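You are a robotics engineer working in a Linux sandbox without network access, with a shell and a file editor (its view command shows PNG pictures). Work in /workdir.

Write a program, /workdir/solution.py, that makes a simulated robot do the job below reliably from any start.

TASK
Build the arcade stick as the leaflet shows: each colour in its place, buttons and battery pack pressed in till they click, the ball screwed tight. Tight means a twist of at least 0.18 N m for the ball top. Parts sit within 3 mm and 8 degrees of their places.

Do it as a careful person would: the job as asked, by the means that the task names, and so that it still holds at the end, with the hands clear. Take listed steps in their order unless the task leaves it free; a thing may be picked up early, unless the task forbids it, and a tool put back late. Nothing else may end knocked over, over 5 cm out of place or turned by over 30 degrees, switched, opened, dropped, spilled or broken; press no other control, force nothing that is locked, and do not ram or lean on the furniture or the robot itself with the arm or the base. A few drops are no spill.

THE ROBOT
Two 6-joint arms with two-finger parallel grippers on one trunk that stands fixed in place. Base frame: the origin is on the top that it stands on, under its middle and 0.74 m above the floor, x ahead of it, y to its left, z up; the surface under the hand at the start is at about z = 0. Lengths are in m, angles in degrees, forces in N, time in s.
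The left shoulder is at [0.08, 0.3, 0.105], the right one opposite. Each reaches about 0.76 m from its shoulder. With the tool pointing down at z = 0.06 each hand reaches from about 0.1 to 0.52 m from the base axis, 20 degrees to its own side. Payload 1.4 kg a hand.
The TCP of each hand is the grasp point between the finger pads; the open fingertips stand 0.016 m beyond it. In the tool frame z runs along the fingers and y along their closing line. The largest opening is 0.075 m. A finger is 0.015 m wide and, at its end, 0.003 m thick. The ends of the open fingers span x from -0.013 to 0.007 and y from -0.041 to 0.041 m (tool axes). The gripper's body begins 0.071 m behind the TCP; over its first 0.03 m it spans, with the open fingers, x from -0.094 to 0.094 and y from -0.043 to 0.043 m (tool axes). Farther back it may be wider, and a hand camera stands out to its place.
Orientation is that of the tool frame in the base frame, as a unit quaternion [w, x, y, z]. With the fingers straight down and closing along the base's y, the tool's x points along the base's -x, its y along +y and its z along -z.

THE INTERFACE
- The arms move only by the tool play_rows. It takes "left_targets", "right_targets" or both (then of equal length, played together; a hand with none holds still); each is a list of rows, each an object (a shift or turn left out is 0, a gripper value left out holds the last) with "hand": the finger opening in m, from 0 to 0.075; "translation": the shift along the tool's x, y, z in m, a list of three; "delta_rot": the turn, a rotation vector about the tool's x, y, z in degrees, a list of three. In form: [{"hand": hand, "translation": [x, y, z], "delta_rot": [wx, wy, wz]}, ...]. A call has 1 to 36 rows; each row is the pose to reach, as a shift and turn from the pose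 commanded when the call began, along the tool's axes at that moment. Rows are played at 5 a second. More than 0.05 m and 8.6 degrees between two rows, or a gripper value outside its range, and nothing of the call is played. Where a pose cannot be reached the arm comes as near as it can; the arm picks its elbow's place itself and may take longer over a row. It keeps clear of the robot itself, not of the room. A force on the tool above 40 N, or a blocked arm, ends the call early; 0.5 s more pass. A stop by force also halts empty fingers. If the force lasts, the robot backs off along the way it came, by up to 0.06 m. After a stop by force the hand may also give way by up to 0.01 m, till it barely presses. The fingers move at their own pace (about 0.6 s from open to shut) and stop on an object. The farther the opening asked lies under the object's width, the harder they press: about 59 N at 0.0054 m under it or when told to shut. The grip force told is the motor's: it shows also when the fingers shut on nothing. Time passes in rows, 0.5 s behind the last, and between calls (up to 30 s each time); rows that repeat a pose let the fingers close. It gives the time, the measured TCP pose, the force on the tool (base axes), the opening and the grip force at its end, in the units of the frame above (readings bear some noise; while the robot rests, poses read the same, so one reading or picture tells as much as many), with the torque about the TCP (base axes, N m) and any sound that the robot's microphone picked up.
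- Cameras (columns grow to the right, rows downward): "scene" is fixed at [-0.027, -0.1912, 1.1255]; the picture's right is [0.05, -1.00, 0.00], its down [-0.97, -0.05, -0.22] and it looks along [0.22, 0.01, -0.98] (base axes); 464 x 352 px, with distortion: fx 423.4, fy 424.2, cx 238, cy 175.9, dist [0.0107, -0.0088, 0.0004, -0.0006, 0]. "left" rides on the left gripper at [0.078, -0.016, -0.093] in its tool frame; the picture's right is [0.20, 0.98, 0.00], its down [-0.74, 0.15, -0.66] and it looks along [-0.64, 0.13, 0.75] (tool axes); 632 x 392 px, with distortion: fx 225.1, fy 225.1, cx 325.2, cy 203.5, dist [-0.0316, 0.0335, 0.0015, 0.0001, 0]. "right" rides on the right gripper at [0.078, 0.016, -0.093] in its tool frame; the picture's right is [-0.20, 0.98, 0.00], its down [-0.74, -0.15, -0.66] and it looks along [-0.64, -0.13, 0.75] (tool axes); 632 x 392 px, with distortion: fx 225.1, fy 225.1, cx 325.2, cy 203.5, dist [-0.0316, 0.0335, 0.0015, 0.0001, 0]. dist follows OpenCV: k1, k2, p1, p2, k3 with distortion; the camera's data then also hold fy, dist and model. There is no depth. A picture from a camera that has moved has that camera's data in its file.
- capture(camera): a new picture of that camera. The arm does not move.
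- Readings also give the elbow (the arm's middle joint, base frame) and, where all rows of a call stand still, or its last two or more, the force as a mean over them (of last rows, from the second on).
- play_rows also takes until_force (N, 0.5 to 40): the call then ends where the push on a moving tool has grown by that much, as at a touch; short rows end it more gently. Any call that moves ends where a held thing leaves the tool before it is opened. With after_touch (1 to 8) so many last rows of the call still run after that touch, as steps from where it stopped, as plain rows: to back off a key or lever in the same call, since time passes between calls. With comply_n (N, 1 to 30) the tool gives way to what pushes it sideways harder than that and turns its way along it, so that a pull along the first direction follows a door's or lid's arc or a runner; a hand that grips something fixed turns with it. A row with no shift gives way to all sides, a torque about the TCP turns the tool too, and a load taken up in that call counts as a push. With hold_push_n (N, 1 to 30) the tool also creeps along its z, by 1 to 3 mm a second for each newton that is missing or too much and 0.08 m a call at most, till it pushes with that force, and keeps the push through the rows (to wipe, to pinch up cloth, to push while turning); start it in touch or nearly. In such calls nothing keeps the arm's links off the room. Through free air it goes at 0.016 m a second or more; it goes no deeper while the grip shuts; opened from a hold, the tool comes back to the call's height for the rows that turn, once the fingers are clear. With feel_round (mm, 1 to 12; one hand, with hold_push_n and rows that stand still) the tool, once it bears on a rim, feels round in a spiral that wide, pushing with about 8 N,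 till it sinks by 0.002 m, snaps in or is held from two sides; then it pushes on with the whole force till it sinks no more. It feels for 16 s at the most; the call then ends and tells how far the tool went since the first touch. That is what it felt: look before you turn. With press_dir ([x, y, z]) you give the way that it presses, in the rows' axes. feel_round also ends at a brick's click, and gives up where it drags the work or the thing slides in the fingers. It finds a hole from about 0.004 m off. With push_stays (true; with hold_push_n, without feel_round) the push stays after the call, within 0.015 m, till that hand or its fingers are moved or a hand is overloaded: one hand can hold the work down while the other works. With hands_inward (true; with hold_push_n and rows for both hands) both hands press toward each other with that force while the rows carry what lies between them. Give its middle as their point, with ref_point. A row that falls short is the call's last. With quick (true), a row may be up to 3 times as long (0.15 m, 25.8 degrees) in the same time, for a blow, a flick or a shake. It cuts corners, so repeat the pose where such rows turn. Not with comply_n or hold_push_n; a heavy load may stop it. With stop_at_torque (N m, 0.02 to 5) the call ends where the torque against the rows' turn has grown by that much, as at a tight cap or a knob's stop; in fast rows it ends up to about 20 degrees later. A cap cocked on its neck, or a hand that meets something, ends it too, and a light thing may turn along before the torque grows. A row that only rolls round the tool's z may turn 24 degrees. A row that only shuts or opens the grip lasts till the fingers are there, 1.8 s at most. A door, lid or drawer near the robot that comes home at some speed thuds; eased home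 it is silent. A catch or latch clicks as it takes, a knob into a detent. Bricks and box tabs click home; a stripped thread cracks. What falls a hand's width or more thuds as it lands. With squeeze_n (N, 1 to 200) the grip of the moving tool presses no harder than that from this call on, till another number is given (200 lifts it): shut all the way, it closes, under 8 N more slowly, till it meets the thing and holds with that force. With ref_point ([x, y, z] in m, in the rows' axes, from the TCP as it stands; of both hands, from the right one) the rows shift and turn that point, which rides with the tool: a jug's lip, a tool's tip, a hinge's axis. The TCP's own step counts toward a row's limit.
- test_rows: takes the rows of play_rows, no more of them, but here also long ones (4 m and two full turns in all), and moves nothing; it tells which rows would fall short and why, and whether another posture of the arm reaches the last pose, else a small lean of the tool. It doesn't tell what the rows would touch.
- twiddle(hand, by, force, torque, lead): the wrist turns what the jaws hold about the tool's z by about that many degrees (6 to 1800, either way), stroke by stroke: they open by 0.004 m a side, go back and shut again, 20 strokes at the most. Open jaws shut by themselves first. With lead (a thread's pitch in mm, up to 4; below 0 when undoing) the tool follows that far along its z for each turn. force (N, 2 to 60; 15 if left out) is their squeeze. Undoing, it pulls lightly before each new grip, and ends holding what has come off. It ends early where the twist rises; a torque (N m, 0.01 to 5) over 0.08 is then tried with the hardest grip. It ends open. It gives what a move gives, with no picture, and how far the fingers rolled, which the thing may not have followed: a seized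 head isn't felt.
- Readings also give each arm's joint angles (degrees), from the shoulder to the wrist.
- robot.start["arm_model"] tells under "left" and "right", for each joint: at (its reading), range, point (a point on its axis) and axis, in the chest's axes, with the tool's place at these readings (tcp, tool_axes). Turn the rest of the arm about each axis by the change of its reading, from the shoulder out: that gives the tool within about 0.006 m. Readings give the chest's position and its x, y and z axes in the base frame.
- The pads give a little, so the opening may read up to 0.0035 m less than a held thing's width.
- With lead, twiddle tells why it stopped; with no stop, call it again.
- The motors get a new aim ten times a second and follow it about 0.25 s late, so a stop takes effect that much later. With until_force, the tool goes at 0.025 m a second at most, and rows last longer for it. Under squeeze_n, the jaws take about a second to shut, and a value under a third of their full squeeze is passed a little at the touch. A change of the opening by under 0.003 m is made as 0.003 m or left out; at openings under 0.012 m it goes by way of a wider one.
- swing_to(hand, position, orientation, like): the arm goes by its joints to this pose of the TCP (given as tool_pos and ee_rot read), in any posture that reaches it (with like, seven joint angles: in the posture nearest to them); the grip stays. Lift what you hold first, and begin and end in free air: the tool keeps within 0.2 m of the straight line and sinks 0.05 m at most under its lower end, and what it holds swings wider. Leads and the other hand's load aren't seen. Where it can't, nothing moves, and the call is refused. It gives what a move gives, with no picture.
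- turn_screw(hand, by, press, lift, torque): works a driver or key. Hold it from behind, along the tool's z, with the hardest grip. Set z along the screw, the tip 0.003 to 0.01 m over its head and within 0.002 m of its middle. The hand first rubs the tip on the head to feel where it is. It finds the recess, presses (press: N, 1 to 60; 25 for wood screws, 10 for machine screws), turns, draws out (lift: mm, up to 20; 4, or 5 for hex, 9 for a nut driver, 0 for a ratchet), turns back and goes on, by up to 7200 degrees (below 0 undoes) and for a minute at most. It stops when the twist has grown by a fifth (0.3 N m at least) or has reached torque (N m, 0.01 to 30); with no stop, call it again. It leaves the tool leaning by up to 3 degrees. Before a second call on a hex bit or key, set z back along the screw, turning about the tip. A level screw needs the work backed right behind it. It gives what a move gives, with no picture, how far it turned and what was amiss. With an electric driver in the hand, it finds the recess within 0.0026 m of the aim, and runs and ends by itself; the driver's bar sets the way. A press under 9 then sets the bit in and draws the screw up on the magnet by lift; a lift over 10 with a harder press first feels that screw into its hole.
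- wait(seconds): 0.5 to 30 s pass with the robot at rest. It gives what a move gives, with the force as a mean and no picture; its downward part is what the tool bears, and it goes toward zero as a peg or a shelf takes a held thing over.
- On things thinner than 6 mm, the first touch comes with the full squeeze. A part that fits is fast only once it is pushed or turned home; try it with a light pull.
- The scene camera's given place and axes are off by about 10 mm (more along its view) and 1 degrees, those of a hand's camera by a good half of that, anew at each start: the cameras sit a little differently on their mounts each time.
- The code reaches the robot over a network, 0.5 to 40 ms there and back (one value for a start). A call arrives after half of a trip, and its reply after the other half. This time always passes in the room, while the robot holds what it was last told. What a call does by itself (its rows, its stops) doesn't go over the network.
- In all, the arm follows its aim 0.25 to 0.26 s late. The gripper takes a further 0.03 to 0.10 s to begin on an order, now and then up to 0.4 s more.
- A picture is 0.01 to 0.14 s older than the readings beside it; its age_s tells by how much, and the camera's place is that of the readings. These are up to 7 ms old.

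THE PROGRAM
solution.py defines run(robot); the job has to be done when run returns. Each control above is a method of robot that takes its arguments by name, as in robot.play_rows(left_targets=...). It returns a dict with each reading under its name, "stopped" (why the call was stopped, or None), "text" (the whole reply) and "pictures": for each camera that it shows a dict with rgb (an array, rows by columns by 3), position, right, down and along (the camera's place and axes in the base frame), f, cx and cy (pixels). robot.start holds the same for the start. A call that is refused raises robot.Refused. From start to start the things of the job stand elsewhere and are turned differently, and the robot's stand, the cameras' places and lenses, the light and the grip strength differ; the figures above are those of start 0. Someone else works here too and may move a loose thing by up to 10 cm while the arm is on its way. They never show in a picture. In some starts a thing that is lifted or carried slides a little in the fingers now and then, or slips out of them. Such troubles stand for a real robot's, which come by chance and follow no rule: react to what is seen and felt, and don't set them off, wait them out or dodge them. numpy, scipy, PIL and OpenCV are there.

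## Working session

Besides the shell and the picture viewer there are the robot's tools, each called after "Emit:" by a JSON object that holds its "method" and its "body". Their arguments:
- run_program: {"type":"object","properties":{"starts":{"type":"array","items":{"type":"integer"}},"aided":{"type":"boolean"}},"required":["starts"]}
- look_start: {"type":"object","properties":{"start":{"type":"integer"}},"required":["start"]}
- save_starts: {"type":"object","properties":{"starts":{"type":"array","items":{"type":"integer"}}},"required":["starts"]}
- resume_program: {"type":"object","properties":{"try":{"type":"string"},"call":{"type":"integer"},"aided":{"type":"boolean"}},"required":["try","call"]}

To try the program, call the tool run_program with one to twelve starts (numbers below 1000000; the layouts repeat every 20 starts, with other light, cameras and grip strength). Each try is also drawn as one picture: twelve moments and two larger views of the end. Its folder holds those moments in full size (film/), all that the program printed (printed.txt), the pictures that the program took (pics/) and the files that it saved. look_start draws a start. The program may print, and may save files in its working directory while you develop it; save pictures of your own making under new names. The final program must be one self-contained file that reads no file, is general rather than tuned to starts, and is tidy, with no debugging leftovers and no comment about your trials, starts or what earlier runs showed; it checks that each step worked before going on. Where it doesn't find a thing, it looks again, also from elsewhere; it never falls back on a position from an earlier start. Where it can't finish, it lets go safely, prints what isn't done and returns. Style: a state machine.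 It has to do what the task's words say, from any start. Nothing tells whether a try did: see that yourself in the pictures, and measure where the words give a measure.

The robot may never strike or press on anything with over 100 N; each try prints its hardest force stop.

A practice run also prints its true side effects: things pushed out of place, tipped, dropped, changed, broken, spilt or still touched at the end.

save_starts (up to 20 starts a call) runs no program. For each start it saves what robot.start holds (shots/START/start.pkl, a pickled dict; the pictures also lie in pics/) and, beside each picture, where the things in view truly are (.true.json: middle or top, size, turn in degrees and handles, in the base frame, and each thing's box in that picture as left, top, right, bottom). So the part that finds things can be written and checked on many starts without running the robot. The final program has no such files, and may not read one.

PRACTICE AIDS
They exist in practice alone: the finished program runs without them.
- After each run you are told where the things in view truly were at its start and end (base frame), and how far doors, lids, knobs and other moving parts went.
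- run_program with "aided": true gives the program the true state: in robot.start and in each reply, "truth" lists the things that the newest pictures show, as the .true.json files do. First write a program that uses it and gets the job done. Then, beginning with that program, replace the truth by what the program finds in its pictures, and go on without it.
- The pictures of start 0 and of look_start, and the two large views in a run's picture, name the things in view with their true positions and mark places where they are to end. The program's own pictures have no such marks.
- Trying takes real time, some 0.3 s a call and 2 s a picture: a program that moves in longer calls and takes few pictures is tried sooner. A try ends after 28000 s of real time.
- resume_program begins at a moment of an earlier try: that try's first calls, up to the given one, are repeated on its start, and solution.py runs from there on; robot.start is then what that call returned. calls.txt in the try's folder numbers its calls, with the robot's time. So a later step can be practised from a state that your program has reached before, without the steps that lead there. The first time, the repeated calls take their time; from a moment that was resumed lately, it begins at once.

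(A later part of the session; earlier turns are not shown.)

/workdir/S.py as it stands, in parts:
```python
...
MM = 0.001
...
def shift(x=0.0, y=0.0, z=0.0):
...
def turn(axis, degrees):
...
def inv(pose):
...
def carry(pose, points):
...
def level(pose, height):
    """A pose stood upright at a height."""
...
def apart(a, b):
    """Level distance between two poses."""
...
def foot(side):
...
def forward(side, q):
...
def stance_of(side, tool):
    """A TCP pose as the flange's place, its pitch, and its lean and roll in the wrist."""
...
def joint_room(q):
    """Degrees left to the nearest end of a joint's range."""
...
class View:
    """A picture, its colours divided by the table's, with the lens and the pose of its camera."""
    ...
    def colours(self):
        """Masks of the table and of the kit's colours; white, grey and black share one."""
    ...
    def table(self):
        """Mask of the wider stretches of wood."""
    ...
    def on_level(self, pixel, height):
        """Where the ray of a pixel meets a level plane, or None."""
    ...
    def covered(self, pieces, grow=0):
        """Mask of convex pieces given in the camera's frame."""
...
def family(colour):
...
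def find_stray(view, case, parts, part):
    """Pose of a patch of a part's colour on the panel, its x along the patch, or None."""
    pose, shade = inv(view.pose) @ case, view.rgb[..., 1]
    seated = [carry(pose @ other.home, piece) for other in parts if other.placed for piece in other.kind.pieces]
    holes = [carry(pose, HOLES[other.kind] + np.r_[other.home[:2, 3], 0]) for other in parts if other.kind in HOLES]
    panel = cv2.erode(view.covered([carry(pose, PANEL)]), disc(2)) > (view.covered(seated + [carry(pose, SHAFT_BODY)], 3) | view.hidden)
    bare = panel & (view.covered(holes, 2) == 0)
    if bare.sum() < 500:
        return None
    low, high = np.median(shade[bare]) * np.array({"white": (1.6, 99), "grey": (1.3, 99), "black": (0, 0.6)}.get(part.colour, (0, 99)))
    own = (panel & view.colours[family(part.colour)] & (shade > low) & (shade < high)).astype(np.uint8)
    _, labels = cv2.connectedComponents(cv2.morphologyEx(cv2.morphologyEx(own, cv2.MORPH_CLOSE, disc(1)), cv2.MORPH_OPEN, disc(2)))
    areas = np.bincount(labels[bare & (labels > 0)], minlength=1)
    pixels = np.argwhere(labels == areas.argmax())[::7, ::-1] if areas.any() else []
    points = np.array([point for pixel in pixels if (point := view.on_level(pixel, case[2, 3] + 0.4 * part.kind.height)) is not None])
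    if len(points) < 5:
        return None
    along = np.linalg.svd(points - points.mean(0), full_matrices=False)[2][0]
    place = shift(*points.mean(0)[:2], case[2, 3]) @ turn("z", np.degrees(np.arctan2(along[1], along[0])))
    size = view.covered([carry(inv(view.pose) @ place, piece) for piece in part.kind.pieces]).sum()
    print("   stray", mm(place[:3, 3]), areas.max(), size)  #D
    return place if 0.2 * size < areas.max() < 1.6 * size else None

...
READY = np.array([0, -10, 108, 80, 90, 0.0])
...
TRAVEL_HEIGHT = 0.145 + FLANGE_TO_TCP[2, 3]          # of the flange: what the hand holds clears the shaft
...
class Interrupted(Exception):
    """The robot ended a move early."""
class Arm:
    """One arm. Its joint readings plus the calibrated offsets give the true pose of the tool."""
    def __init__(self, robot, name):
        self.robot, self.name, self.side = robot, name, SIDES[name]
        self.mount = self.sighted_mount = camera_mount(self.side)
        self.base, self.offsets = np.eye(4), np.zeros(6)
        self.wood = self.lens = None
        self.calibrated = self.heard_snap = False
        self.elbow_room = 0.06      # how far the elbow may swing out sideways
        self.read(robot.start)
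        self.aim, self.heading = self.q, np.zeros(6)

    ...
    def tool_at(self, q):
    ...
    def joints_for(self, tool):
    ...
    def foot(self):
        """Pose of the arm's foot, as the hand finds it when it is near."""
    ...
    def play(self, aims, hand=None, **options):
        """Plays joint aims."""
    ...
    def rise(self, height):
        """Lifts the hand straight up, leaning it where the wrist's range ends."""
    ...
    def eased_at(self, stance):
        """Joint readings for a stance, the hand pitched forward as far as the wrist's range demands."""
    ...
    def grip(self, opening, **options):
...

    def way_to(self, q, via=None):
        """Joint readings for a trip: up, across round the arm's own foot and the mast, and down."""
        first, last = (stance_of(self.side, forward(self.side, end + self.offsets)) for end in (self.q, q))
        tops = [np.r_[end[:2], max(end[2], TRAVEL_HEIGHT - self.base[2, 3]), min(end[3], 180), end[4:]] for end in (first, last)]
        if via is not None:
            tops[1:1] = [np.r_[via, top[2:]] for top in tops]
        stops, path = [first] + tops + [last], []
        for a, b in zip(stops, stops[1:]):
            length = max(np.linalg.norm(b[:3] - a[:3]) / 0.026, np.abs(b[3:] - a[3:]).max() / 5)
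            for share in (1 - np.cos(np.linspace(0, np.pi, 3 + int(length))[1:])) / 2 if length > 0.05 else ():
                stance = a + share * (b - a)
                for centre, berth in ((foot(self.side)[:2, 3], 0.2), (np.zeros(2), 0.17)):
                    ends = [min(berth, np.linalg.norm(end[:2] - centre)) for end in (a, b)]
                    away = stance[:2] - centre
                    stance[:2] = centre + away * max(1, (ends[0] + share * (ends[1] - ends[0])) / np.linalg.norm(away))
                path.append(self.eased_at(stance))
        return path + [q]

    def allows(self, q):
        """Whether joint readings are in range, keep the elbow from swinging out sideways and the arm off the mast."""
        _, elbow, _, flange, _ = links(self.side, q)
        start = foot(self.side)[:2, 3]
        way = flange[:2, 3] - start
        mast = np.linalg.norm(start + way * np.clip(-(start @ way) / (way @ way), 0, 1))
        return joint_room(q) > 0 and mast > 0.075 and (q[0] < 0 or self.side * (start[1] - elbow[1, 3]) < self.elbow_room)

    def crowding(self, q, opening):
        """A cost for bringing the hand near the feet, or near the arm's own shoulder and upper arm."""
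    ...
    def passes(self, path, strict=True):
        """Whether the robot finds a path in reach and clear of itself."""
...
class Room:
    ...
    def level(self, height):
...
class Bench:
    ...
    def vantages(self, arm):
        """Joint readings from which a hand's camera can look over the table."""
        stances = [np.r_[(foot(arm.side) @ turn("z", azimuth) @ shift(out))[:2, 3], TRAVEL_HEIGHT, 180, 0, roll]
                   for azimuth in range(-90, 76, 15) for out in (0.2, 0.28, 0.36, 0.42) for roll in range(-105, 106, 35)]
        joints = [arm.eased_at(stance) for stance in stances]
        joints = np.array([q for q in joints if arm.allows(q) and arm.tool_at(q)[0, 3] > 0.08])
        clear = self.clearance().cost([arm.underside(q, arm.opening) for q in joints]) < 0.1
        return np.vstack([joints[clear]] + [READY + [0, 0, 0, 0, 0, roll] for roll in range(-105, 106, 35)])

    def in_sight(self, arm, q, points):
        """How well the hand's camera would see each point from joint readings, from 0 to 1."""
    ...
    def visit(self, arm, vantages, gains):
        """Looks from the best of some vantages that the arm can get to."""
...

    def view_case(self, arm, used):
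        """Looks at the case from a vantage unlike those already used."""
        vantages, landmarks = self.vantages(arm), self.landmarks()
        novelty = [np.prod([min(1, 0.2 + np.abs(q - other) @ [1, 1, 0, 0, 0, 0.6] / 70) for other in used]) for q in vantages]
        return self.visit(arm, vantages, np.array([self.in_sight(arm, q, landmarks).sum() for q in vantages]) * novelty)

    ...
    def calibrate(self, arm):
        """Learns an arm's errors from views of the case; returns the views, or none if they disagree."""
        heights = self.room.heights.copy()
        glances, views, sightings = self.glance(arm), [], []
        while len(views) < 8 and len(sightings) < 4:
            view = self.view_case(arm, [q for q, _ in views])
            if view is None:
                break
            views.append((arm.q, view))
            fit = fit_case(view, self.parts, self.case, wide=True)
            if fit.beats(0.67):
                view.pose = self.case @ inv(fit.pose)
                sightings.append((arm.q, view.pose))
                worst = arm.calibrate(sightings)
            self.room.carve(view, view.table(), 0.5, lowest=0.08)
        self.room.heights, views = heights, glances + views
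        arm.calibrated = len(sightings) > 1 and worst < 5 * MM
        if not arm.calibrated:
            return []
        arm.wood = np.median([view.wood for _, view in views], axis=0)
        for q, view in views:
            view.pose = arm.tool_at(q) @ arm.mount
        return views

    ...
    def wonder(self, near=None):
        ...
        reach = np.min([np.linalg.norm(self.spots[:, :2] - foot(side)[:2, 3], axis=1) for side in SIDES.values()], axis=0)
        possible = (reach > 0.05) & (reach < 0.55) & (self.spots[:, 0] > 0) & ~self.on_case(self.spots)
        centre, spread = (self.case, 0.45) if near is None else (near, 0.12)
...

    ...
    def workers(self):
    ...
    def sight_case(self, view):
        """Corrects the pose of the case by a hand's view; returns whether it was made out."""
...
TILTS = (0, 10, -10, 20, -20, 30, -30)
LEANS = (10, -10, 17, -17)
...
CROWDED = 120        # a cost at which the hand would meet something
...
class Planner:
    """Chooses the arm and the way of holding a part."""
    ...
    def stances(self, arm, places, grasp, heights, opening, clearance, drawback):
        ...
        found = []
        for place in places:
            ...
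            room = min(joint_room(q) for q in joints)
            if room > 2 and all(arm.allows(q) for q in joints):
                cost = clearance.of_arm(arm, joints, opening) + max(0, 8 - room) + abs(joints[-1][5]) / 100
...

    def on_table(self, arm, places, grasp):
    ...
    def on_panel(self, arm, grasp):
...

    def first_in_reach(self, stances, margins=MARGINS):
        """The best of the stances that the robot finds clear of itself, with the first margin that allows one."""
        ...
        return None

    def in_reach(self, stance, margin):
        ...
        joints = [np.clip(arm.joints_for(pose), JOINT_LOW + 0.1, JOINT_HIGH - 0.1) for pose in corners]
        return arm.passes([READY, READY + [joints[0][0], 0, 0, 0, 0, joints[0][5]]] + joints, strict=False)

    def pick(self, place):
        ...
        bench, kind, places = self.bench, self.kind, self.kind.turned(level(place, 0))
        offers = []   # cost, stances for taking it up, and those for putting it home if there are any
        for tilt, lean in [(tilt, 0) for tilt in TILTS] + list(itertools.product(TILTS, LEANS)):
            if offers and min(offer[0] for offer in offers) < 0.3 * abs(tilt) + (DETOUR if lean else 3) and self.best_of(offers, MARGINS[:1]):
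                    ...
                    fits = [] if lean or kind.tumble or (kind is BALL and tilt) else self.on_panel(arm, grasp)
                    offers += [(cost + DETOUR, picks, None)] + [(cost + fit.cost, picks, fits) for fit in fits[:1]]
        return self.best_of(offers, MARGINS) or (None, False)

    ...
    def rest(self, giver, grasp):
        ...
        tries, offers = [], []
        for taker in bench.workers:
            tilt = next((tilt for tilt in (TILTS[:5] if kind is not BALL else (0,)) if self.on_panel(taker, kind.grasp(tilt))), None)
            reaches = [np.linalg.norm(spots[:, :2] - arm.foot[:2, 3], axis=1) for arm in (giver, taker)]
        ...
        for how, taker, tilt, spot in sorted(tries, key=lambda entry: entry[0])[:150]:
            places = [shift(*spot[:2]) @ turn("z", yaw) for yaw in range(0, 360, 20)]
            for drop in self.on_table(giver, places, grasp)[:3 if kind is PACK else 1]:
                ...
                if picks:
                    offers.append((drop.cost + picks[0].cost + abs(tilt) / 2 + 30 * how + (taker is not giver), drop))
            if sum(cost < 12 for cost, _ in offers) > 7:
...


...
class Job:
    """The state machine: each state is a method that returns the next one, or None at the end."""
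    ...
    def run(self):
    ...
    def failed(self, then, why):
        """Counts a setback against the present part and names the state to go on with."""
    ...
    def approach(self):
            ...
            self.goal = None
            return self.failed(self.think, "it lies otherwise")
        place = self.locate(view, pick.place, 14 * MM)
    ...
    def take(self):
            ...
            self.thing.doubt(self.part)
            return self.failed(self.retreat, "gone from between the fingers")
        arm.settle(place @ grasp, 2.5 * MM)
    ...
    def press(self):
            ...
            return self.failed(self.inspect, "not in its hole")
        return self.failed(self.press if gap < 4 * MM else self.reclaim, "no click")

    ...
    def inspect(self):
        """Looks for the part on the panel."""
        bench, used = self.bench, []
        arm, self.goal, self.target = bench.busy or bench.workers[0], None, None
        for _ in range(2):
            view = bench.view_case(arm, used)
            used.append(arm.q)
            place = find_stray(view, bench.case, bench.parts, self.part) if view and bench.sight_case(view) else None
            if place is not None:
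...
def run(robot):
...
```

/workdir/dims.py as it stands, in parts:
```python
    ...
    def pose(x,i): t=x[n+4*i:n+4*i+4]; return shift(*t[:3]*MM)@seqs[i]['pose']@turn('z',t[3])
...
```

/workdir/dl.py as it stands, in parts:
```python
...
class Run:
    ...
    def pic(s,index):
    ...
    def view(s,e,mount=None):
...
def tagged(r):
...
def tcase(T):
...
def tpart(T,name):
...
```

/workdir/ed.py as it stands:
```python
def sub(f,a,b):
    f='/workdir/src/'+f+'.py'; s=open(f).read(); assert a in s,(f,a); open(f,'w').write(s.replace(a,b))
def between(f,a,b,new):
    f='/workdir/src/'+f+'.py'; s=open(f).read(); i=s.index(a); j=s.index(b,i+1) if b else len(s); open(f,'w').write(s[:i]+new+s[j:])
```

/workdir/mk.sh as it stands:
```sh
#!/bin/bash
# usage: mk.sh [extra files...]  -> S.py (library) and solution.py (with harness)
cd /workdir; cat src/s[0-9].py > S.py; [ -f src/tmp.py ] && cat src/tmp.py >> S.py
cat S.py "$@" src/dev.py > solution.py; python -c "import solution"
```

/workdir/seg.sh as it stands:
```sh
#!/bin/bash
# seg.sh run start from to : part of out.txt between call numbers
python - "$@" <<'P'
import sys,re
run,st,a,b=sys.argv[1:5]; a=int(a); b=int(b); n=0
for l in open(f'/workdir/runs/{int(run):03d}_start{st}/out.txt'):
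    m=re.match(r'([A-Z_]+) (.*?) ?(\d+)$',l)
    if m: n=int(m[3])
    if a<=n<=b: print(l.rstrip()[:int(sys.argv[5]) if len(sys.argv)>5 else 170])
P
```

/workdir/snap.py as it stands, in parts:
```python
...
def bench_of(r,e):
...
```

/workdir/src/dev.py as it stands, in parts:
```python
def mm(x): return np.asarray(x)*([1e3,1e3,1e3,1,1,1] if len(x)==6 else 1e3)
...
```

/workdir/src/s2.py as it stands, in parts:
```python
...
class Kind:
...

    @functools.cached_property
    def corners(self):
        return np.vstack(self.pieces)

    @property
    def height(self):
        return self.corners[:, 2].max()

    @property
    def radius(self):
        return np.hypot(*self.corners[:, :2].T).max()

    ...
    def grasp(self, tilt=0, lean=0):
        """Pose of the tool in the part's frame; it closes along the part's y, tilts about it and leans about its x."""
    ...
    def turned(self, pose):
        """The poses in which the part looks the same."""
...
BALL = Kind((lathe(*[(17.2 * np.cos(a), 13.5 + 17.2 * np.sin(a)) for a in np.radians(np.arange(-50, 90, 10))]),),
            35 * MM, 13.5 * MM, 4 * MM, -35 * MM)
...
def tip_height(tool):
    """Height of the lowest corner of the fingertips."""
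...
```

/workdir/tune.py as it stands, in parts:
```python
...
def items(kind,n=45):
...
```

View /workdir/v/a.png

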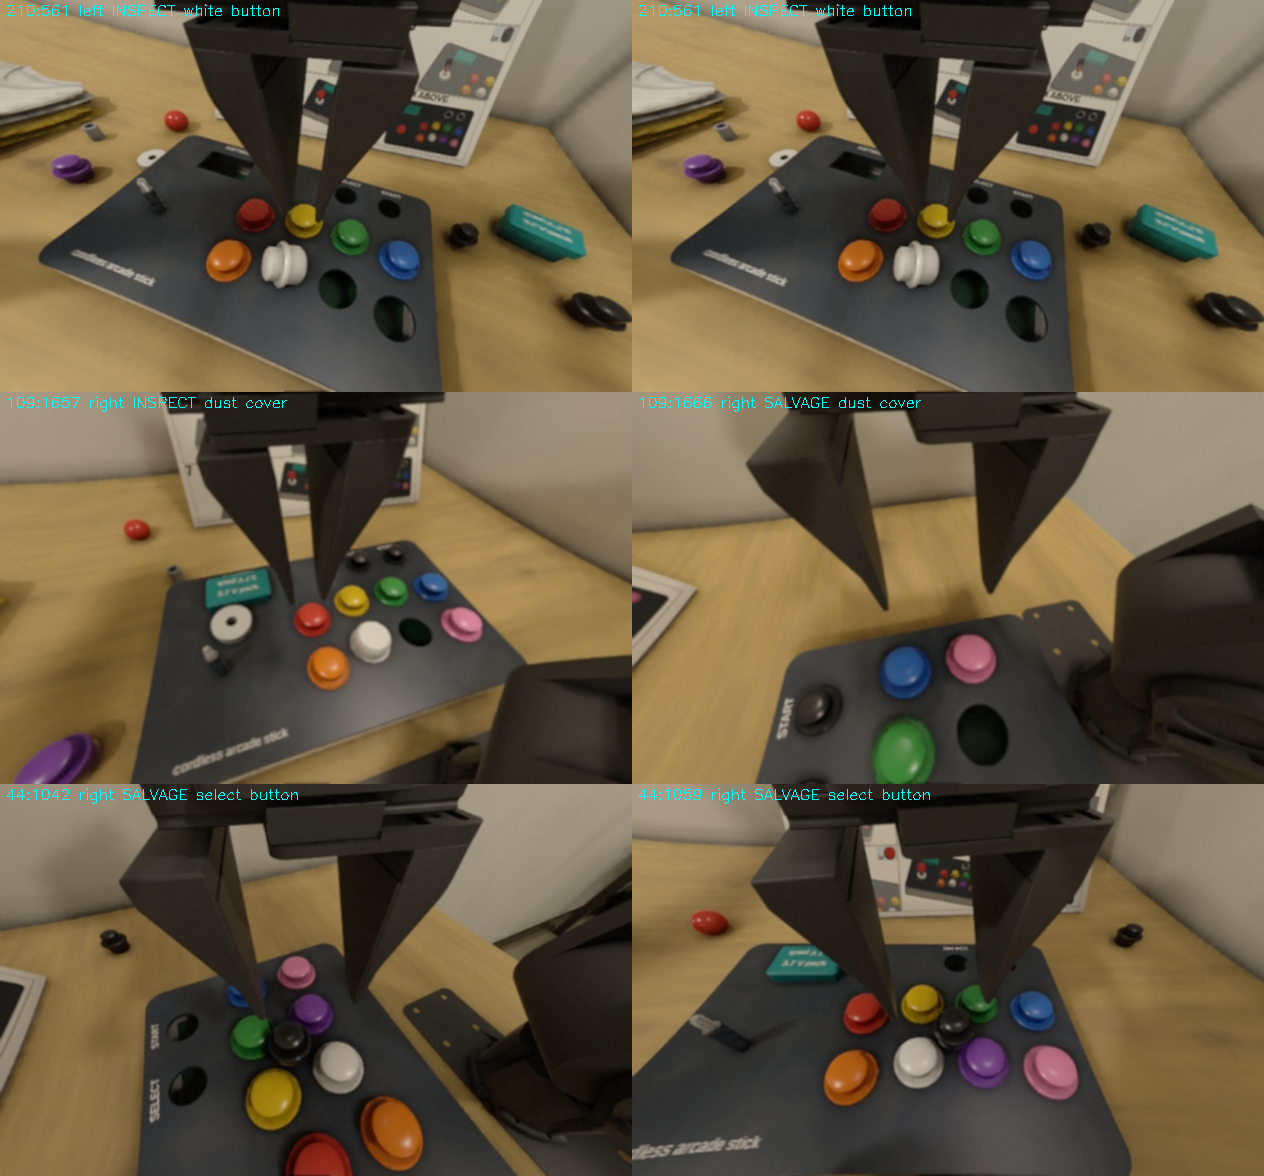

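```bash
cd /workdir && python - <<'EOF'
from ed import *
sub('s3','''    low, high = np.median(shade[bare]) * np.array({"white": (1.6, 99), "grey": (1.3, 99), "black": (0, 0.6)}.get(part.colour, (0, 99)))
    own = (panel & view.colours[family(part.colour)] & (shade > low) & (shade < high)).astype(np.uint8)
''','''    sheen = cv2.medianBlur(np.clip(100 * np.where(bare, shade, np.median(shade[bare])), 1, 255).astype(np.uint8), 101) / 100
    low, high = {"white": (2, 99), "grey": (1.4, 99), "black": (0, 0.6)}.get(part.colour, (0, 99))
    own = (panel & view.colours[family(part.colour)] & (shade > low * sheen) & (shade < high * sheen)).astype(np.uint8)
''')
# joint range, top of the way
sub('s4','return joint_room(q) > 0 and mast','return joint_room(q) > -0.5 and mast')
sub('s6','if arm.allows(q) and arm.tool_at(q)[0, 3] > 0.08]','if joint_room(q) > 1 and arm.allows(q) and arm.tool_at(q)[0, 3] > 0.08]')
sub('s4','''        first, last = (stance_of(self.side, forward(self.side, end + self.offsets)) for end in (self.q, q))
        tops = [np.r_[end[:2], max(end[2], TRAVEL_HEIGHT - self.base[2, 3]), min(end[3], 180), end[4:]] for end in (first, last)]
''','''        first, last = self.stance(self.q), self.stance(q)
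        tops = [self.above(first), self.above(last)]
''')
sub('s4','''    def way_to(self, q, via=None):''','''    def stance(self, q):
        return stance_of(self.side, forward(self.side, q + self.offsets))

    def above(self, stance):
        """A stance lifted to the height for travelling."""
        return np.r_[stance[:2], max(stance[2], TRAVEL_HEIGHT - self.base[2, 3]), min(stance[3], 180), stance[4:]]

    def way_to(self, q, via=None):''')
sub('s7','if room > 2 and all(arm.allows(q) for q in joints):','if room > 2 and all(arm.allows(q) for q in joints) and arm.allows(arm.eased_at(arm.above(arm.stance(joints[0])))):')
sub('s7','''        return arm.passes([READY, READY + [joints[0][0], 0, 0, 0, 0, joints[0][5]]] + joints, strict=False)''',
'''        lead_in = np.linspace([arm.q, READY], [READY, READY + joints[0] * [1, 0, 0, 0, 0, 1]], 4)[1:]
        return arm.passes([*lead_in[:, 0], *lead_in[:, 1], *joints], strict=False)''')
# detour pays the fit as well
sub('s7','''        offers = []   # cost, stances for taking it up, and those for putting it home if there are any
''','''        least = min((cost for cost, _ in self.takers.values()), default=0)
        offers = []   # cost, stances for taking it up, and those for putting it home if there are any
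''')
sub('s7','[(cost + fit.cost, picks, fits) for fit in fits[:1]]','[(cost + fit.cost - least, picks, fits) for fit in fits[:1]]')
sub('s7','''    def first_in_reach(self''','''    @functools.cached_property
    def takers(self):
        """For each arm that can put the part in its place, the least cost of that and the tilt of the grasp."""
        kind, found = self.part.kind, {}
        for arm, tilt in itertools.product(self.bench.workers, TILTS[:1 if kind is BALL else 5]):
            if found.get(arm, (CROWDED,))[0] > 0.3 * abs(tilt):
                for fit in self.on_panel(arm, kind.grasp(tilt))[:1]:
                    found[arm] = min(found.get(arm, (np.inf,)), (fit.cost + 0.3 * abs(tilt), tilt))
        return found

    def first_in_reach(self''')
between('s7','''        for taker in bench.workers:
            tilt = next''','''            places = [shift(*spot''','''        for taker, (cost, tilt) in self.takers.items():
            reaches = [np.linalg.norm(spots[:, :2] - arm.foot[:2, 3], axis=1) for arm in (giver, taker)]
            awkward = np.maximum(np.abs(reaches[0] - 0.31), np.abs(reaches[1] - 0.3))
            tries += [(30 * how + cost - self.least_cost, taker, tilt, spot) for how, spot in zip(awkward, spots)]
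        for how, taker, tilt, spot in sorted(tries, key=lambda entry: entry[0])[:150]:
''')
sub('s7','offers.append((drop.cost + picks[0].cost + abs(tilt) / 2 + 30 * how + (taker is not giver), drop))','offers.append((drop.cost + picks[0].cost + how + (taker is not giver), drop))')
sub('s7','''        least = min((cost for cost, _ in self.takers.values()), default=0)
''','')
sub('s7','cost + fit.cost - least,','cost + fit.cost - self.least_cost,')
sub('s7','''    def first_in_reach(self''','''    @property
    def least_cost(self):
        return min((cost for cost, _ in self.takers.values()), default=0)

    def first_in_reach(self''')
sub('s8','''        return self.failed(self.press if gap < 4 * MM else self.reclaim, "no click")''','''        return self.failed(self.press if gap < 4 * MM and self.misses % 3 < 2 else self.reclaim, "no click")''')
EOF
./mk.sh src/x8.py; cat > t5.py <<'EOF'
from snap import *
import io,contextlib
for st in (210,109,44,79):
    r=Run(26,st); tagged(r); out=[]
    for e in r.looks:
        if e['state'] not in('INSPECT','SALVAGE'): continue
        sn=[x for x in r.L if x['call']=='snap' and x['n']<=e['n']][-1]; b,me,part=bench_of(r,sn); part=[p for p in b.parts if p.name==e['part']][0]
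        v=View(r.pic(e['index']),e['wood']); v.pose=e['pose']; v.hidden=r.view(e).hidden
        with contextlib.redirect_stdout(io.StringIO()): ok=b.sight_case(v); p=find_stray(v,b.case,b.parts,part) if ok else None
        T=tpart(e['truth'],e['part']); allT=[x for x in r.looks if x['n']<=e['n'] and any(t['name']=='arcade stick case' for t in x['truth'] or [])][-1]['truth']
        tt=carry(inv(tcase(allT)),np.array(T['centre']))[:2] if T and T['centre'][2]>.03 else None
        out.append(f"{e['n']}{e['part'][:3]}:"+('nocase' if not ok else 'none' if p is None else 'false' if tt is None else str(round(np.hypot(*mm((inv(b.case)@p)[:2,3]-tt))))))
    print(st,' '.join(out))
EOF
python t5.py
```

```text
210 206yel:none 210yel:none 285yel:none 289yel:none 561whi:118 572whi:none 575whi:1 580whi:none 583whi:2 588whi:1 591whi:1 596whi:none 599whi:1 604whi:2 607whi:2 612whi:none 615whi:2 626whi:none 629whi:119 640whi:none 643whi:2 648whi:none 651whi:1 662whi:1 665whi:118 676whi:none 679whi:2 684whi:3 786pur:1 796pur:1
109 436gre:5 441gre:1 1657dus:6 1660dus:5 1666dus:none 1669dus:none 1674dus:none 1677dus:6 1680dus:5 1685dus:none 1689dus:36 1694dus:3 1697dus:6 1700dus:6 1705dus:8 1709dus:6 1712dus:5 1717dus:8 1720dus:6 1723dus:1 1787dus:2 1791dus:none 1802dus:none 1805dus:6 1808dus:5 1813dus:none 1817dus:37 1822dus:none 1825dus:none 1830dus:none
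44 1037sel:12 1042sel:14 1054sel:10 1059sel:9 1165sta:none 1169sta:none 1229sta:none 1233sta:none 1292sta:none 1296sta:none
79 141yel:1 146yel:2 288blu:1 293blu:0 376ora:3 381ora:2 1050bat:none 1054bat:9 1059bat:2 1249sta:3 1254sta:8
```

```bash
cd /workdir && python - <<'EOF'
from ed import *
between('s3','''    pixels = np.argwhere(labels == areas.argmax())''',None,'''    for label in np.argsort(-areas)[:min(3, np.count_nonzero(areas))]:
        points = [view.on_level(pixel, case[2, 3] + 0.4 * part.kind.height) for pixel in np.argwhere(labels == label)[::7, ::-1]]
        points = np.array([point for point in points if point is not None])
        if len(points) > 5:
            _, spreads, axes = np.linalg.svd(points - points.mean(0), full_matrices=False)
            place = shift(*points.mean(0)[:2], case[2, 3]) @ turn("z", np.degrees(np.arctan2(axes[0, 1], axes[0, 0])))
            size = view.covered([carry(inv(view.pose) @ place, piece) for piece in part.kind.pieces]).sum()
            print("   stray", mm(place[:3, 3]), areas[label], size, spreads)  #D
            if 0.2 * size < areas[label] < 1.6 * size and spreads[1] > 0.28 * spreads[0]:
                return place
    return None
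''')
sub('s6','(reach < 0.55)','(reach < 0.62)')
sub('s8','''        bench, used = self.bench, []
        arm, self.goal, self.target = bench.busy or bench.workers[0], None, None
        for _ in range(2):
            view = bench.view_case(arm, used)
            used.append(arm.q)
''','''        bench, self.goal, self.target = self.bench, None, None
        arm = min(bench.workers, key=lambda arm: apart(arm.foot, bench.case))
        for _ in range(3):
            view = bench.view_case(arm)
''')
sub('s6','''    def view_case(self, arm, used):''','''    def view_case(self, arm):''')
sub('s6','''for other in used]) for q in vantages]
        return self.visit(arm, vantages, np.array([self.in_sight(arm, q, landmarks).sum() for q in vantages]) * novelty)''','''for other in arm.outlooks[-5:]]) for q in vantages]
        view = self.visit(arm, vantages, np.array([self.in_sight(arm, q, landmarks).sum() for q in vantages]) * novelty)
        arm.outlooks.append(arm.q)
        return view''')
sub('s6','view = self.view_case(arm, [q for q, _ in views])','view = self.view_case(arm)')
sub('s6','''        heights = self.room.heights.copy()
''','''        heights, arm.outlooks = self.room.heights.copy(), []
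''')
sub('s4','''        self.elbow_room = 0.06 ''','''        self.outlooks = []          # joint readings from which it has looked at the case
        self.elbow_room = 0.06 ''')
EOF
cat > src/x8.py <<'EOF'
def experiment(robot):
    """lets go of each part once on its way, to practise the recovery"""
    job=Job(robot); rng=np.random.default_rng(int(abs(robot.start['left_tool_pos'][0])*1e5)); when={}; play=Arm.play
    def play_(arm,aims,hand=None,**kw):
        name=job.part.name
        if job.held is not None and hand is None and not job.part.placed and job.part.kind is not BALL and len(aims)>2:
            when.setdefault(name,int(rng.integers(3,42)))
            k=when[name]; when[name]-=len(aims)
            if 0<=k<len(aims):
                print('@@ DROP',name,sys._getframe(2).f_code.co_name[:4]+str(int(1e3*tip_height(arm.tool_at(aims[k])))))
                rows=arm.rows(np.array(aims[:k+3]))
                try: play(arm,aims[:max(k,1)]); play(arm,(aims+aims[-1:]*2)[k:k+3],job.gripped+.01)
                finally: arm.rise(.03); job.held,h=None,job.held; arm.grip(0); job.held=h
                raise Interrupted('let go on purpose')
        return play(arm,aims,hand,**kw)
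    Arm.play=play_; job.run()
EOF
./mk.sh src/x8.py; python t5.py
```

```text
210 206yel:none 210yel:none 285yel:none 289yel:none 561whi:none 572whi:none 575whi:1 580whi:none 583whi:2 588whi:1 591whi:1 596whi:none 599whi:1 604whi:2 607whi:2 612whi:none 615whi:2 626whi:none 629whi:none 640whi:none 643whi:2 648whi:none 651whi:1 662whi:1 665whi:none 676whi:none 679whi:2 684whi:3 786pur:1 796pur:1
109 436gre:5 441gre:1 1657dus:6 1660dus:5 1666dus:none 1669dus:none 1674dus:none 1677dus:6 1680dus:5 1685dus:none 1689dus:36 1694dus:3 1697dus:6 1700dus:6 1705dus:8 1709dus:6 1712dus:5 1717dus:8 1720dus:6 1723dus:1 1787dus:2 1791dus:none 1802dus:none 1805dus:6 1808dus:5 1813dus:none 1817dus:37 1822dus:none 1825dus:none 1830dus:none
44 1037sel:12 1042sel:14 1054sel:10 1059sel:9 1165sta:none 1169sta:none 1229sta:none 1233sta:none 1292sta:none 1296sta:none
79 141yel:1 146yel:2 288blu:1 293blu:0 376ora:3 381ora:2 1050bat:none 1054bat:9 1059bat:2 1249sta:3 1254sta:8
```

```bash
cd /workdir && python - <<'EOF'
from ed import *
sub('s3','''            if 0.2 * size < areas[label] < 1.6 * size and spreads[1] > 0.28 * spreads[0]:''','''            if areas[label] > 0.08 * size and 0.25 * size < (labels == label).sum() < 1.6 * size and spreads[1] > 0.28 * spreads[0]:''')
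EOF
./mk.sh src/x8.py; python t5.py
```

```text
210 206yel:none 210yel:none 285yel:none 289yel:none 561whi:1 572whi:4 575whi:1 580whi:2 583whi:2 588whi:1 591whi:1 596whi:4 599whi:1 604whi:2 607whi:2 612whi:2 615whi:2 626whi:none 629whi:1 640whi:none 643whi:2 648whi:2 651whi:1 662whi:1 665whi:1 676whi:none 679whi:2 684whi:3 786pur:1 796pur:1
109 436gre:5 441gre:1 1657dus:6 1660dus:5 1666dus:none 1669dus:none 1674dus:none 1677dus:6 1680dus:5 1685dus:none 1689dus:36 1694dus:3 1697dus:6 1700dus:6 1705dus:8 1709dus:6 1712dus:5 1717dus:8 1720dus:6 1723dus:1 1787dus:2 1791dus:none 1802dus:none 1805dus:6 1808dus:5 1813dus:none 1817dus:37 1822dus:none 1825dus:none 1830dus:none
44 1037sel:12 1042sel:14 1054sel:10 1059sel:9 1165sta:none 1169sta:none 1229sta:none 1233sta:none 1292sta:none 1296sta:none
79 141yel:1 146yel:2 288blu:1 293blu:0 376ora:3 381ora:2 1050bat:none 1054bat:9 1059bat:2 1249sta:3 1254sta:8
```

Emit:
{"method": "run_program", "body": {"starts": [222,213,205,216], "aided": true}}

```text
start 222: the program ran to its end; ended at 3419 s after 1895 calls; force stops 0; side effects: none; picture: runs/027_start222/film.png
truly, at the start (base frame, m): arcade stick case middle [0.282, -0.144, 0.044], turned -94.0 degrees; dust cover middle [0.34, 0.085, 0.004], turned -63.0 degrees; lever sleeve middle [0.31, 0.139, 0.011], turned -61.0 degrees; red arcade button middle [0.249, -0.337, 0.014], turned -99.0 degrees; yellow arcade button middle [0.153, 0.148, 0.014], turned -60.0 degrees; green arcade button middle [0.256, -0.414, 0.014], turned -107.0 degrees; blue arcade button middle [0.099, 0.008, 0.014], turned -97.0 degrees; orange arcade button middle [0.111, -0.417, 0.014], turned -110.0 degrees; white arcade button middle [0.238, 0.136, 0.014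], turned -126.0 degrees; purple arcade button middle [0.254, 0.059, 0.014], turned -92.0 degrees; small black button middle [0.393, -0.345, 0.014], turned -69.0 degrees; small black button middle [0.313, -0.451, 0.014], turned -83.0 degrees; battery pack middle [0.384, -0.421, 0.016], turned -83.0 degrees; ball top middle [0.425, 0.126, 0.016], turned -100.0 degrees; folded white t-shirt middle [0.294, 0.32, 0.031], turned -89.0 degrees; folded yellow t-shirt middle [0.286, 0.312, 0.01], turned -91.0 degrees
truly, at the end (base frame, m): arcade stick case middle [0.283, -0.144, 0.044], turned -94.0 degrees; dust cover middle [0.267, -0.048, 0.05], turned -68.0 degrees; lever sleeve middle [0.267, -0.047, 0.065], turned 175.0 degrees; red arcade button middle [0.288, -0.132, 0.046], turned 18.0 degrees; yellow arcade button middle [0.295, -0.176, 0.046], turned -36.0 degrees; green arcade button middle [0.292, -0.22, 0.046], turned -179.0 degrees; blue arcade button middle [0.283, -0.264, 0.046], turned 165.0 degrees; orange arcade button middle [0.242, -0.129, 0.046], turned -114.0 degrees; white arcade button middle [0.111, 0.094, 0.014], turned -9.0 degrees; purple arcade button middle [0.246, -0.217, 0.046], turned 0.0 degrees; pink arcade button middle [0.237, -0.261, 0.046], turned 15.0 degrees; small black button middle [0.341, -0.21, 0.046], turned 48.0 degrees; small black button middle [0.338, -0.256, 0.046], turned -25.0 degrees; battery pack middle [0.344, -0.073, 0.042], turned 86.0 degrees; ball top middle [0.267, -0.047, 0.091], turned -137.0 degrees; folded white t-shirt middle [0.289, 0.324, 0.031], turned -88.0 degrees
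Not done: white button
END calls 1895 pics 261 real 2794 sim 3418.8

start 213: the program ran to its end; ended at 749 s after 370 calls; force stops 1, the hardest at 40 N; side effects: none; picture: runs/027_start213/film.png
truly, at the start (base frame, m): arcade stick case middle [0.298, -0.038, 0.044], turned -86.0 degrees; dust cover middle [0.312, 0.181, 0.004], turned -69.0 degrees; lever sleeve middle [0.384, 0.182, 0.011], turned -64.0 degrees; red arcade button middle [0.275, -0.234, 0.014], turned -92.0 degrees; yellow arcade button middle [0.13, 0.17, 0.014], turned -121.0 degrees; green arcade button middle [0.379, -0.319, 0.014], turned -97.0 degrees; blue arcade button middle [0.066, 0.145, 0.014], turned -78.0 degrees; orange arcade button middle [0.173, -0.325, 0.014], turned -90.0 degrees; white arcade button middle [0.212, 0.249, 0.014], turned -99.0 degrees; purple arcade button middle [0.223, 0.192, 0.014], turned -75.0 degrees; pink arcade button middle [0.167, -0.237, 0.014], turned -120.0 degrees; small black button middle [0.382, -0.231, 0.014], turned -87.0 degrees; small black button middle [0.325, -0.245, 0.014], turned -100.0 degrees; battery pack middle [0.465, -0.266, 0.016], turned -89.0 degrees; ball top middle [0.377, 0.233, 0.016], turned -69.0 degrees; folded white t-shirt middle [0.294, 0.42, 0.031], turned -89.0 degrees
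truly, at the end (base frame, m): arcade stick case middle [0.298, -0.038, 0.044], turned -86.0 degrees; dust cover middle [0.312, 0.181, 0.004], turned -69.0 degrees; lever sleeve middle [0.384, 0.182, 0.011], turned -64.0 degrees; red arcade button middle [0.301, -0.025, 0.046], turned -30.0 degrees; yellow arcade button middle [0.314, -0.069, 0.046], turned 81.0 degrees; green arcade button middle [0.317, -0.112, 0.046], turned 15.0 degrees; blue arcade button middle [0.079, 0.108, 0.016], turned -115.0 degrees; white arcade button middle [0.212, 0.249, 0.014], turned -99.0 degrees; purple arcade button middle [0.223, 0.192, 0.014], turned -75.0 degrees; pink arcade button middle [0.167, -0.237, 0.014], turned -120.0 degrees; small black button middle [0.382, -0.231, 0.014], turned -87.0 degrees; small black button middle [0.325, -0.245, 0.014], turned -100.0 degrees; battery pack middle [0.465, -0.266, 0.016], turned -89.0 degrees; ball top middle [0.377, 0.233, 0.016], turned -69.0 degrees; folded yellow t-shirt middle [0.286, 0.412, 0.01], turned -91.0 degrees; folded white t-shirt middle [0.294, 0.42, 0.031], turned -89.0 degrees
Not done: blue button, orange button, white button, purple button, pink button, battery pack, select button, start button, dust cover, sleeve, ball top
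END calls 370 pics 59 real 819 sim 648.3

start 205: the program ran to its end; ended at 2520 s after 1323 calls; force stops 0; side effects: none; picture: runs/027_start205/film.png
truly, at the start (base frame, m): arcade stick case middle [0.232, -0.313, 0.044], turned -87.0 degrees; dust cover middle [0.378, -0.207, 0.004], turned -115.0 degrees; lever sleeve middle [0.393, -0.093, 0.011], turned -87.0 degrees; red arcade button middle [0.265, -0.51, 0.014], turned -96.0 degrees; yellow arcade button middle [0.104, -0.039, 0.014], turned -86.0 degrees; green arcade button middle [0.268, -0.625, 0.014], turned -93.0 degrees; blue arcade button middle [0.167, -0.113, 0.014], turned -98.0 degrees; orange arcade button middle [0.183, -0.635, 0.014], turned -58.0 degrees; white arcade button middle [0.373, -0.039, 0.014], turned -106.0 degrees; purple arcade button middle [0.262, -0.113, 0.014], turned -76.0 degrees; pink arcade button middle [0.079, -0.473, 0.014], turned -55.0 degrees; small black button middle [0.397, -0.464, 0.014], turned -94.0 degrees; small black button middle [0.381, -0.627, 0.014], turned -62.0 degrees; battery pack middle [0.377, -0.538, 0.016], turned -73.0 degrees; ball top middle [0.396, -0.141, 0.016], turned -56.0 degrees; leaflet middle [0.573, -0.278, 0.133], turned -96.0 degrees
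truly, at the end (base frame, m): arcade stick case middle [0.232, -0.313, 0.044], turned -87.0 degrees; dust cover middle [0.205, -0.219, 0.05], turned -31.0 degrees; lever sleeve middle [0.205, -0.22, 0.065], turned -14.0 degrees; red arcade button middle [0.236, -0.301, 0.046], turned 28.0 degrees; yellow arcade button middle [0.248, -0.344, 0.046], turned -27.0 degrees; green arcade button middle [0.251, -0.388, 0.046], turned 91.0 degrees; blue arcade button middle [0.247, -0.433, 0.046], turned 124.0 degrees; orange arcade button middle [0.127, -0.343, 0.014], turned -127.0 degrees; white arcade button middle [0.574, 0.178, 0.017], turned 26.0 degrees; purple arcade button middle [0.205, -0.391, 0.046], turned -123.0 degrees; pink arcade button middle [0.201, -0.435, 0.046], turned -62.0 degrees; small black button middle [0.299, -0.371, 0.046], turned -10.0 degrees; small black button middle [0.301, -0.417, 0.046], turned 17.0 degrees; battery pack middle [0.284, -0.235, 0.042], turned -87.0 degrees; ball top middle [0.205, -0.22, 0.091], turned -146.0 degrees; leaflet middle [0.573, -0.278, 0.133], turned -96.0 degrees
Not done: orange button, white button
END calls 1323 pics 246 real 2118 sim 2519.9

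start 216: the program ran to its end; ended at 2285 s after 1420 calls; force stops 0; side effects: none; picture: runs/027_start216/film.png
truly, at the start (base frame, m): arcade stick case middle [0.289, -0.236, 0.044], turned -81.0 degrees; dust cover middle [0.315, -0.006, 0.004], turned -91.0 degrees; lever sleeve middle [0.329, 0.064, 0.011], turned -104.0 degrees; red arcade button middle [0.265, -0.446, 0.014], turned -107.0 degrees; yellow arcade button middle [0.188, 0.053, 0.014], turned -104.0 degrees; green arcade button middle [0.244, -0.511, 0.014], turned -108.0 degrees; blue arcade button middle [0.118, -0.129, 0.014], turned -111.0 degrees; orange arcade button middle [0.06, -0.454, 0.014], turned -118.0 degrees; white arcade button middle [0.274, 0.046, 0.014], turned -91.0 degrees; purple arcade button middle [0.378, -0.016, 0.014], turned -68.0 degrees; pink arcade button middle [0.14, -0.419, 0.014], turned -91.0 degrees; small black button middle [0.324, -0.451, 0.014], turned -97.0 degrees; small black button middle [0.302, -0.538, 0.014], turned -81.0 degrees; battery pack middle [0.403, -0.465, 0.016], turned -83.0 degrees; ball top middle [0.382, 0.054, 0.016], turned -115.0 degrees; folded white t-shirt middle [0.294, 0.22, 0.031], turned -89.0 degrees
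truly, at the end (base frame, m): arcade stick case middle [0.289, -0.236, 0.044], turned -81.0 degrees; dust cover middle [0.253, -0.146, 0.05], turned -120.0 degrees; red arcade button middle [0.291, -0.224, 0.046], turned -140.0 degrees; yellow arcade button middle [0.308, -0.266, 0.046], turned -91.0 degrees; green arcade button middle [0.314, -0.309, 0.046], turned 161.0 degrees; blue arcade button middle [0.113, -0.222, 0.017], turned -80.0 degrees; orange arcade button middle [0.246, -0.231, 0.046], turned 23.0 degrees; white arcade button middle [0.262, -0.273, 0.046], turned 157.0 degrees; purple arcade button middle [0.269, -0.316, 0.046], turned -75.0 degrees; pink arcade button middle [0.269, -0.361, 0.046], turned -15.0 degrees; small black button middle [0.361, -0.288, 0.046], turned -58.0 degrees; small black button middle [0.219, -0.542, 0.014], turned 21.0 degrees; battery pack middle [0.333, -0.154, 0.042], turned -81.0 degrees; ball top middle [0.253, -0.146, 0.091], turned -73.0 degrees; leaflet middle [0.571, -0.171, 0.133], turned -86.0 degrees
Not done: blue button, start button
END calls 1420 pics 234 real 1931 sim 2284.9
```

```bash
cd /workdir; python drops.py 27 | cut -c1-420 | sed 's/it lies otherwise/otherw/g; s/gone from between the /gone/g; s/stopped in row [0-9]* (/stop(/g'; tail -5 runs/027_start213/out.txt | cut -c1-250
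```

```text
== runs/027_start205
  red @75, [foll53]
  yellow @115, sd, [foll61], SEAR, t78, sd
  green @250, [foll130], SEAR
  blue @316, [foll109]
  orange @345, [foll112], not in its hole, INSP, SEAR, no way to take it x14, GIVE
  white @433, [foll129], INSP, SEAR, not found, INSP, SEAR, not found, INSP, SEAR, not found, GIVE
  purple @648, [foll48]
  pink @686, [foll44]
  battery pack @723, [foll63], SEAR
  select @782, [foll129], INSP, SEAR
  start @854, SEAR, t78, [foll141], SEAR, t78, sd, t180, otherw, sd
  dust cover @1037, [foll128], RECL, not in its place, INSP, SALV, sd
  sleeve @1120, [foll128], INSP, SALV, not seen on the panel, INSP, SEAR
  ball top @1199
== runs/027_start213
  red @73, [foll46]
  yellow @115, it has pivoted in the , [foll124], SEAR, t78, sd
  green @209, [foll112]
  blue @247, [foll68], SEAR, t78, no clear way x15, GIVE, no clear way, GIVE, RELE, stop(righ, GIVE
  orange @331, no clear way x17, GIVE
  white @370, no clear way x17, GIVE
  purple @370, no clear way x5
== runs/027_start216
  red @78, not where it was, [foll63], SEAR
  yellow @136, [foll56]
  green @175, [foll129], SEAR
  blue @236, [foll129], INSP, SEAR, t78, the fingers met someth, no way to take it x2, t117, otherw, t78, the fingers met someth, no way to take it x3, t117, otherw, t78, the fingers met someth, no way to take it x2, otherw, no way to take it x2, GIVE
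  orange @394, [foll130], not in its hole, INSP, SALV, sd, it does not go in x3
  white @517, [foll90], SEAR, t78, sd
  purple @615, [foll128], INSP, SALV, sd
  pink @698, [foll129], INSP, SEAR, t117, sd, t78, stop(lef, SEAR, t117, sd, t78, sd
  battery pack @892, [foll111], no click, RECL, sd
  select @990, [foll130], SEAR
  start @1061, t78, [foll151], INSP, SEAR, no way to take it x15, GIVE
  dust cover @1158, [foll76], RECL
  sleeve @1199, [foll129], RECL, not in its place, INSP, SALV, sd
  ball top @1287
== runs/027_start222
  red @71, [foll111]
  yellow @103, [foll48]
  green @146, [foll129], SEAR
  blue @201, [foll129], not in its hole, INSP, SALV, sd
  orange @295, something is in the wa, [foll171], not in its hole, INSP, SALV, sd, t117, otherw, t117, sd, t78, sd, t78, sd, t78, sd, t78, sd, it does not go in x2, it has pivoted in the , sd
  white @674, [foll124], INSP, SALV, sd, t117, gone, it has pivoted in the , sd, t117, not where it was, t180, sd, t117, sd, t117, otherw, t117, sd, t78, sd, t117, not where it was, t180, sd, t117, sd, t78, sd, SEAR, t78, sd, GIVE
  purple @1090, [foll129], not in its hole, INSP, SALV, sd, t78, sd
  pink @1229, [foll56], SEAR, t180, not made out, SEAR, t180, sd, t117, sd, t78, a row fell short, t78, sd
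  battery pack @1409, [foll123], INSP, SALV, sd, not made out, SEAR, t180, otherw
  select @1523, [foll129], SEAR
  start @1587, [foll129], SEAR, t117, otherw, t78, sd
  dust cover @1678, [foll82], RECL
  sleeve @1727, [foll106], RECL
  ball top @1759
THINK purple button 370
purple button: no clear way
!! FAILED no clear way
Not done: blue button, orange button, white button, purple button, pink button, battery pack, select button, start button, dust cover, sleeve, ball top
END calls 370 pics 59 real 819 sim 648.3
```

```bash
cd /workdir && ./seg.sh 27 213 262 290 170 | grep -v "^blue\|   case\|locate" | head -24; sed -i "s/^at(26,210.*/at(27,213,283,'left',[70,0,120,60,90,0])/" t2.py && python t2.py | cut -c1-700 | head -12; ./seg.sh 27 216 1085 1125 170 | grep -v "^start\|   case\|locate" | head -12
```

```text
TAKE  264
   take [ 0.92 -0.43 -1.11  0.03 -0.14 -0.12]
   opening 33.1
BRING  269
@@ DROP blue button foll68
!! FAILED let go on purpose
RECOVER  275
LOST  275
!! FAILED dropped
SEARCH  276
THINK blue button 279
  plan right False tumble 78 tilt -30 lean 0 cost 1.3 yaw -70 [ 87.  18. 111.  20.  79. -23.] [97.85 94.85]
APPROACH  289
q [ -1.04 -19.65  49.6   39.68  88.8   -0.91] True 0.30000000000000016 [ 0.09 -0.01  0.17  0.9  -0.24  1.31]
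29
[]
RECOVER  1085
LOST  1085
!! FAILED dropped
INSPECT  1086
   stray [ 348.47 -131.75   46.54] 145 822 [0.04 0.01 0.  ]
   stray [ 324.35 -227.69   46.54] 38 849 [0.01 0.   0.  ]
SEARCH  1095
THINK start button 1113
!! FAILED no way to take it
THINK start button 1116
!! FAILED no way to take it
THINK start button 1119
```

```bash
cd /workdir && ./seg.sh 27 213 289 296 170 | grep -v "^blue\|   case\|locate" | head -12; sed -i "s/^at(27,213.*/at(27,213,289,'right',[87,8,103,38,79,-23])/" t2.py && python t2.py | cut -c1-700 | head -8; cat > t1.py <<'EOF'
from snap import *
import sys
r=Run(int(sys.argv[1]),int(sys.argv[2])); e=[e for e in r.L if e['call']=='snap' and e['n']>=int(sys.argv[3])][0]
b,me,part=bench_of(r,e); K=[k for k in part.shapes if k.tumble==e['tumble']][0]; P=Planner(b,part,K,me)
print(e['part'],e['tumble'],mm(e['place'][:2,3]),[(t.colour,round(t.kind.height*1e3),mm(t.pose[:2,3]).round()) for t in b.things],P.table.walls,[a.elbow_room for a in b.arms],[mm(a.foot[:2,3]) for a in b.arms])
for arm in b.arms:
  res=[]
  for tilt,lean,flip in itertools.product(TILTS,(0,)+LEANS,(0,180) if K.tumble else (0,)):
    f=P.on_table(arm,K.turned(level(e['place'],0)),turn('z',flip)@K.grasp(tilt,lean)); res+=[(round(s.cost),round(max(arm.crowding(arm.joints_for(p),.042) for p in s.poses)),tilt,lean) for s in f[:1]]
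  print(arm.name,sorted(res)[:5],P.takers.get(arm))
h=P.table.heights; im=cv2.applyColorMap((np.clip(h/.2,0,1)**.5*255).astype('u1'),cv2.COLORMAP_JET)[::-1,::-1][50:170,130:340]
cv2.imwrite('v/a.png',cv2.resize(im,None,fx=3,fy=3,interpolation=cv2.INTER_NEAREST))
EOF
python t1.py 27 216 1113 | sed 's/np.float64//g; s/array//g'; python t1.py 27 205 380 | sed 's/np.float64//g; s/array//g'
```

```text
APPROACH  289
STRADDLE  292
   table 3.4 push 12.2
TAKE  295
   take [-1.33 -0.1   1.7   0.17  0.23  0.03]
   opening 32.7
q [ -0.25  -9.71 107.97  79.67  89.99  -0.37] True 0.07499999999999997 [-0.99  0.11  0.82  2.9  -0.77  2.09]
23
[]
start button 117 [ 134.64 -249.53] [('red', 30, ([400.,  48.])), ('white', 8, ([333., -14.])), ('grey', 22, ([348.,  52.])), ('blue', 34, ([ 131., -240.])), ('black', 29, ([ 135., -250.]))] [(-1, (0.6700000000000002)), (1, (0.6699999999999999))] [(0.2935), (0.275)] [([ 76.81, 283.71]), ([  79.11, -316.92])]
left [(555, 491, -30, -17), (671, 615, -30, -10), (712, 655, -30, 0), (741, 684, -30, 10), (822, 765, -30, 17)] None
right [(575, 479, 20, 17), (584, 485, 30, 10), (587, 484, 30, 17), (622, 577, -20, 17), (651, 558, 30, 0)] ((1.7230291929148773), 0)
orange button 180 [ 127.5  -353.69] [('black', 28, ([ 396., -478.])), ('pink', 28, ([  76., -481.])), ('white', 8, ([ 380., -218.])), ('grey', 22, ([ 399., -102.])), ('black', 28, ([ 379., -640.])), ('teal', 32, ([ 375., -550.])), ('red', 30, ([ 400., -151.])), ('purple', 28, ([ 266., -121.])), ('white', 28, ([377., -48.])), ('orange', 28, ([ 127., -354.]))] [(-1, (0.6692500000000001)), (1, (0.7549999999999999))] [(0.29000000000000015), (0.3649999999999999)] [([ 66.68, 289.96]), ([  60.71, -308.17])]
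left [] None
right [(362, 243, 0, 17), (362, 243, 0, 17), (398, 148, 10, 17), (398, 148, 10, 17), (439, 120, 20, 17)] ((13.671905081786251), 0)
```

```bash
cd /workdir && ./seg.sh 27 213 296 306 170 | grep -v "^blue\|   case\|locate" | head -6; sed -i "s/^at(27,213.*/at(27,213,303,'right',[70,0,120,40,90,0])/" t2.py && python t2.py | cut -c1-500 | head -8; grep -A12 "^RELEASE" runs/027_start213/out.txt | cut -c1-200 | head -8
```

```text
SET_DOWN  302
  rest (np.float64(4.1), array([ 300., -350.]), 'tilt 42', array([ 36., -15., 148.,  48., 133., -86.]))
!! FAILED no clear way
RECOVER  303
SET_DOWN  303
  rest (np.float64(3.9), array([ 240., -270.]), 'tilt 42', array([-10.,  18., 117.,  79.,  72.,  20.]))
q [ 87.34  13.77 103.2   31.83  79.08 -23.09] False 0.07499999999999997 [-0.99  0.11  0.82  2.9  -0.77  2.09]
16
0 [ 87.34  13.23 101.3   34.26  79.08 -23.09]
1 [ 87.34  12.35  96.29  40.15  79.08 -23.09]
2 [ 87.34  12.07  90.6   46.13  79.08 -23.09]
3 [ 87.34  12.13  88.03  48.64  79.08 -23.09]
[(309, "right hand would fall short: row 8, 9, 11, 12, 13, 14 (row 8: the arm would meet the robot's body; short by 0.006 m and 0.0 degrees; another posture o")]
RELEASE  328
   [330 play_rows] stopped in row 2 (right hand): the force on the tool passed its limit at 40 N (the readings are from after the stop); the commanded pose is now the measured one
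blue button: stopped in row 2 (right hand): the force on the tool passed its limit at 40 N (the readings are from after the stop); the commanded pose is now the measured one
!! FAILED stopped in row 2 (right hand): the force on the tool passed its limit at 40 N (the readings are from after the stop); the commanded pose is now the measured one
GIVE_UP  331
CHOOSE  331
THINK orange button 331
  plan right True tumble 0 tilt -10 lean 0 cost 26.0 yaw 50 [ 12. -21. 149.  56.  97. -40.] [ 185.78 -341.83]
```

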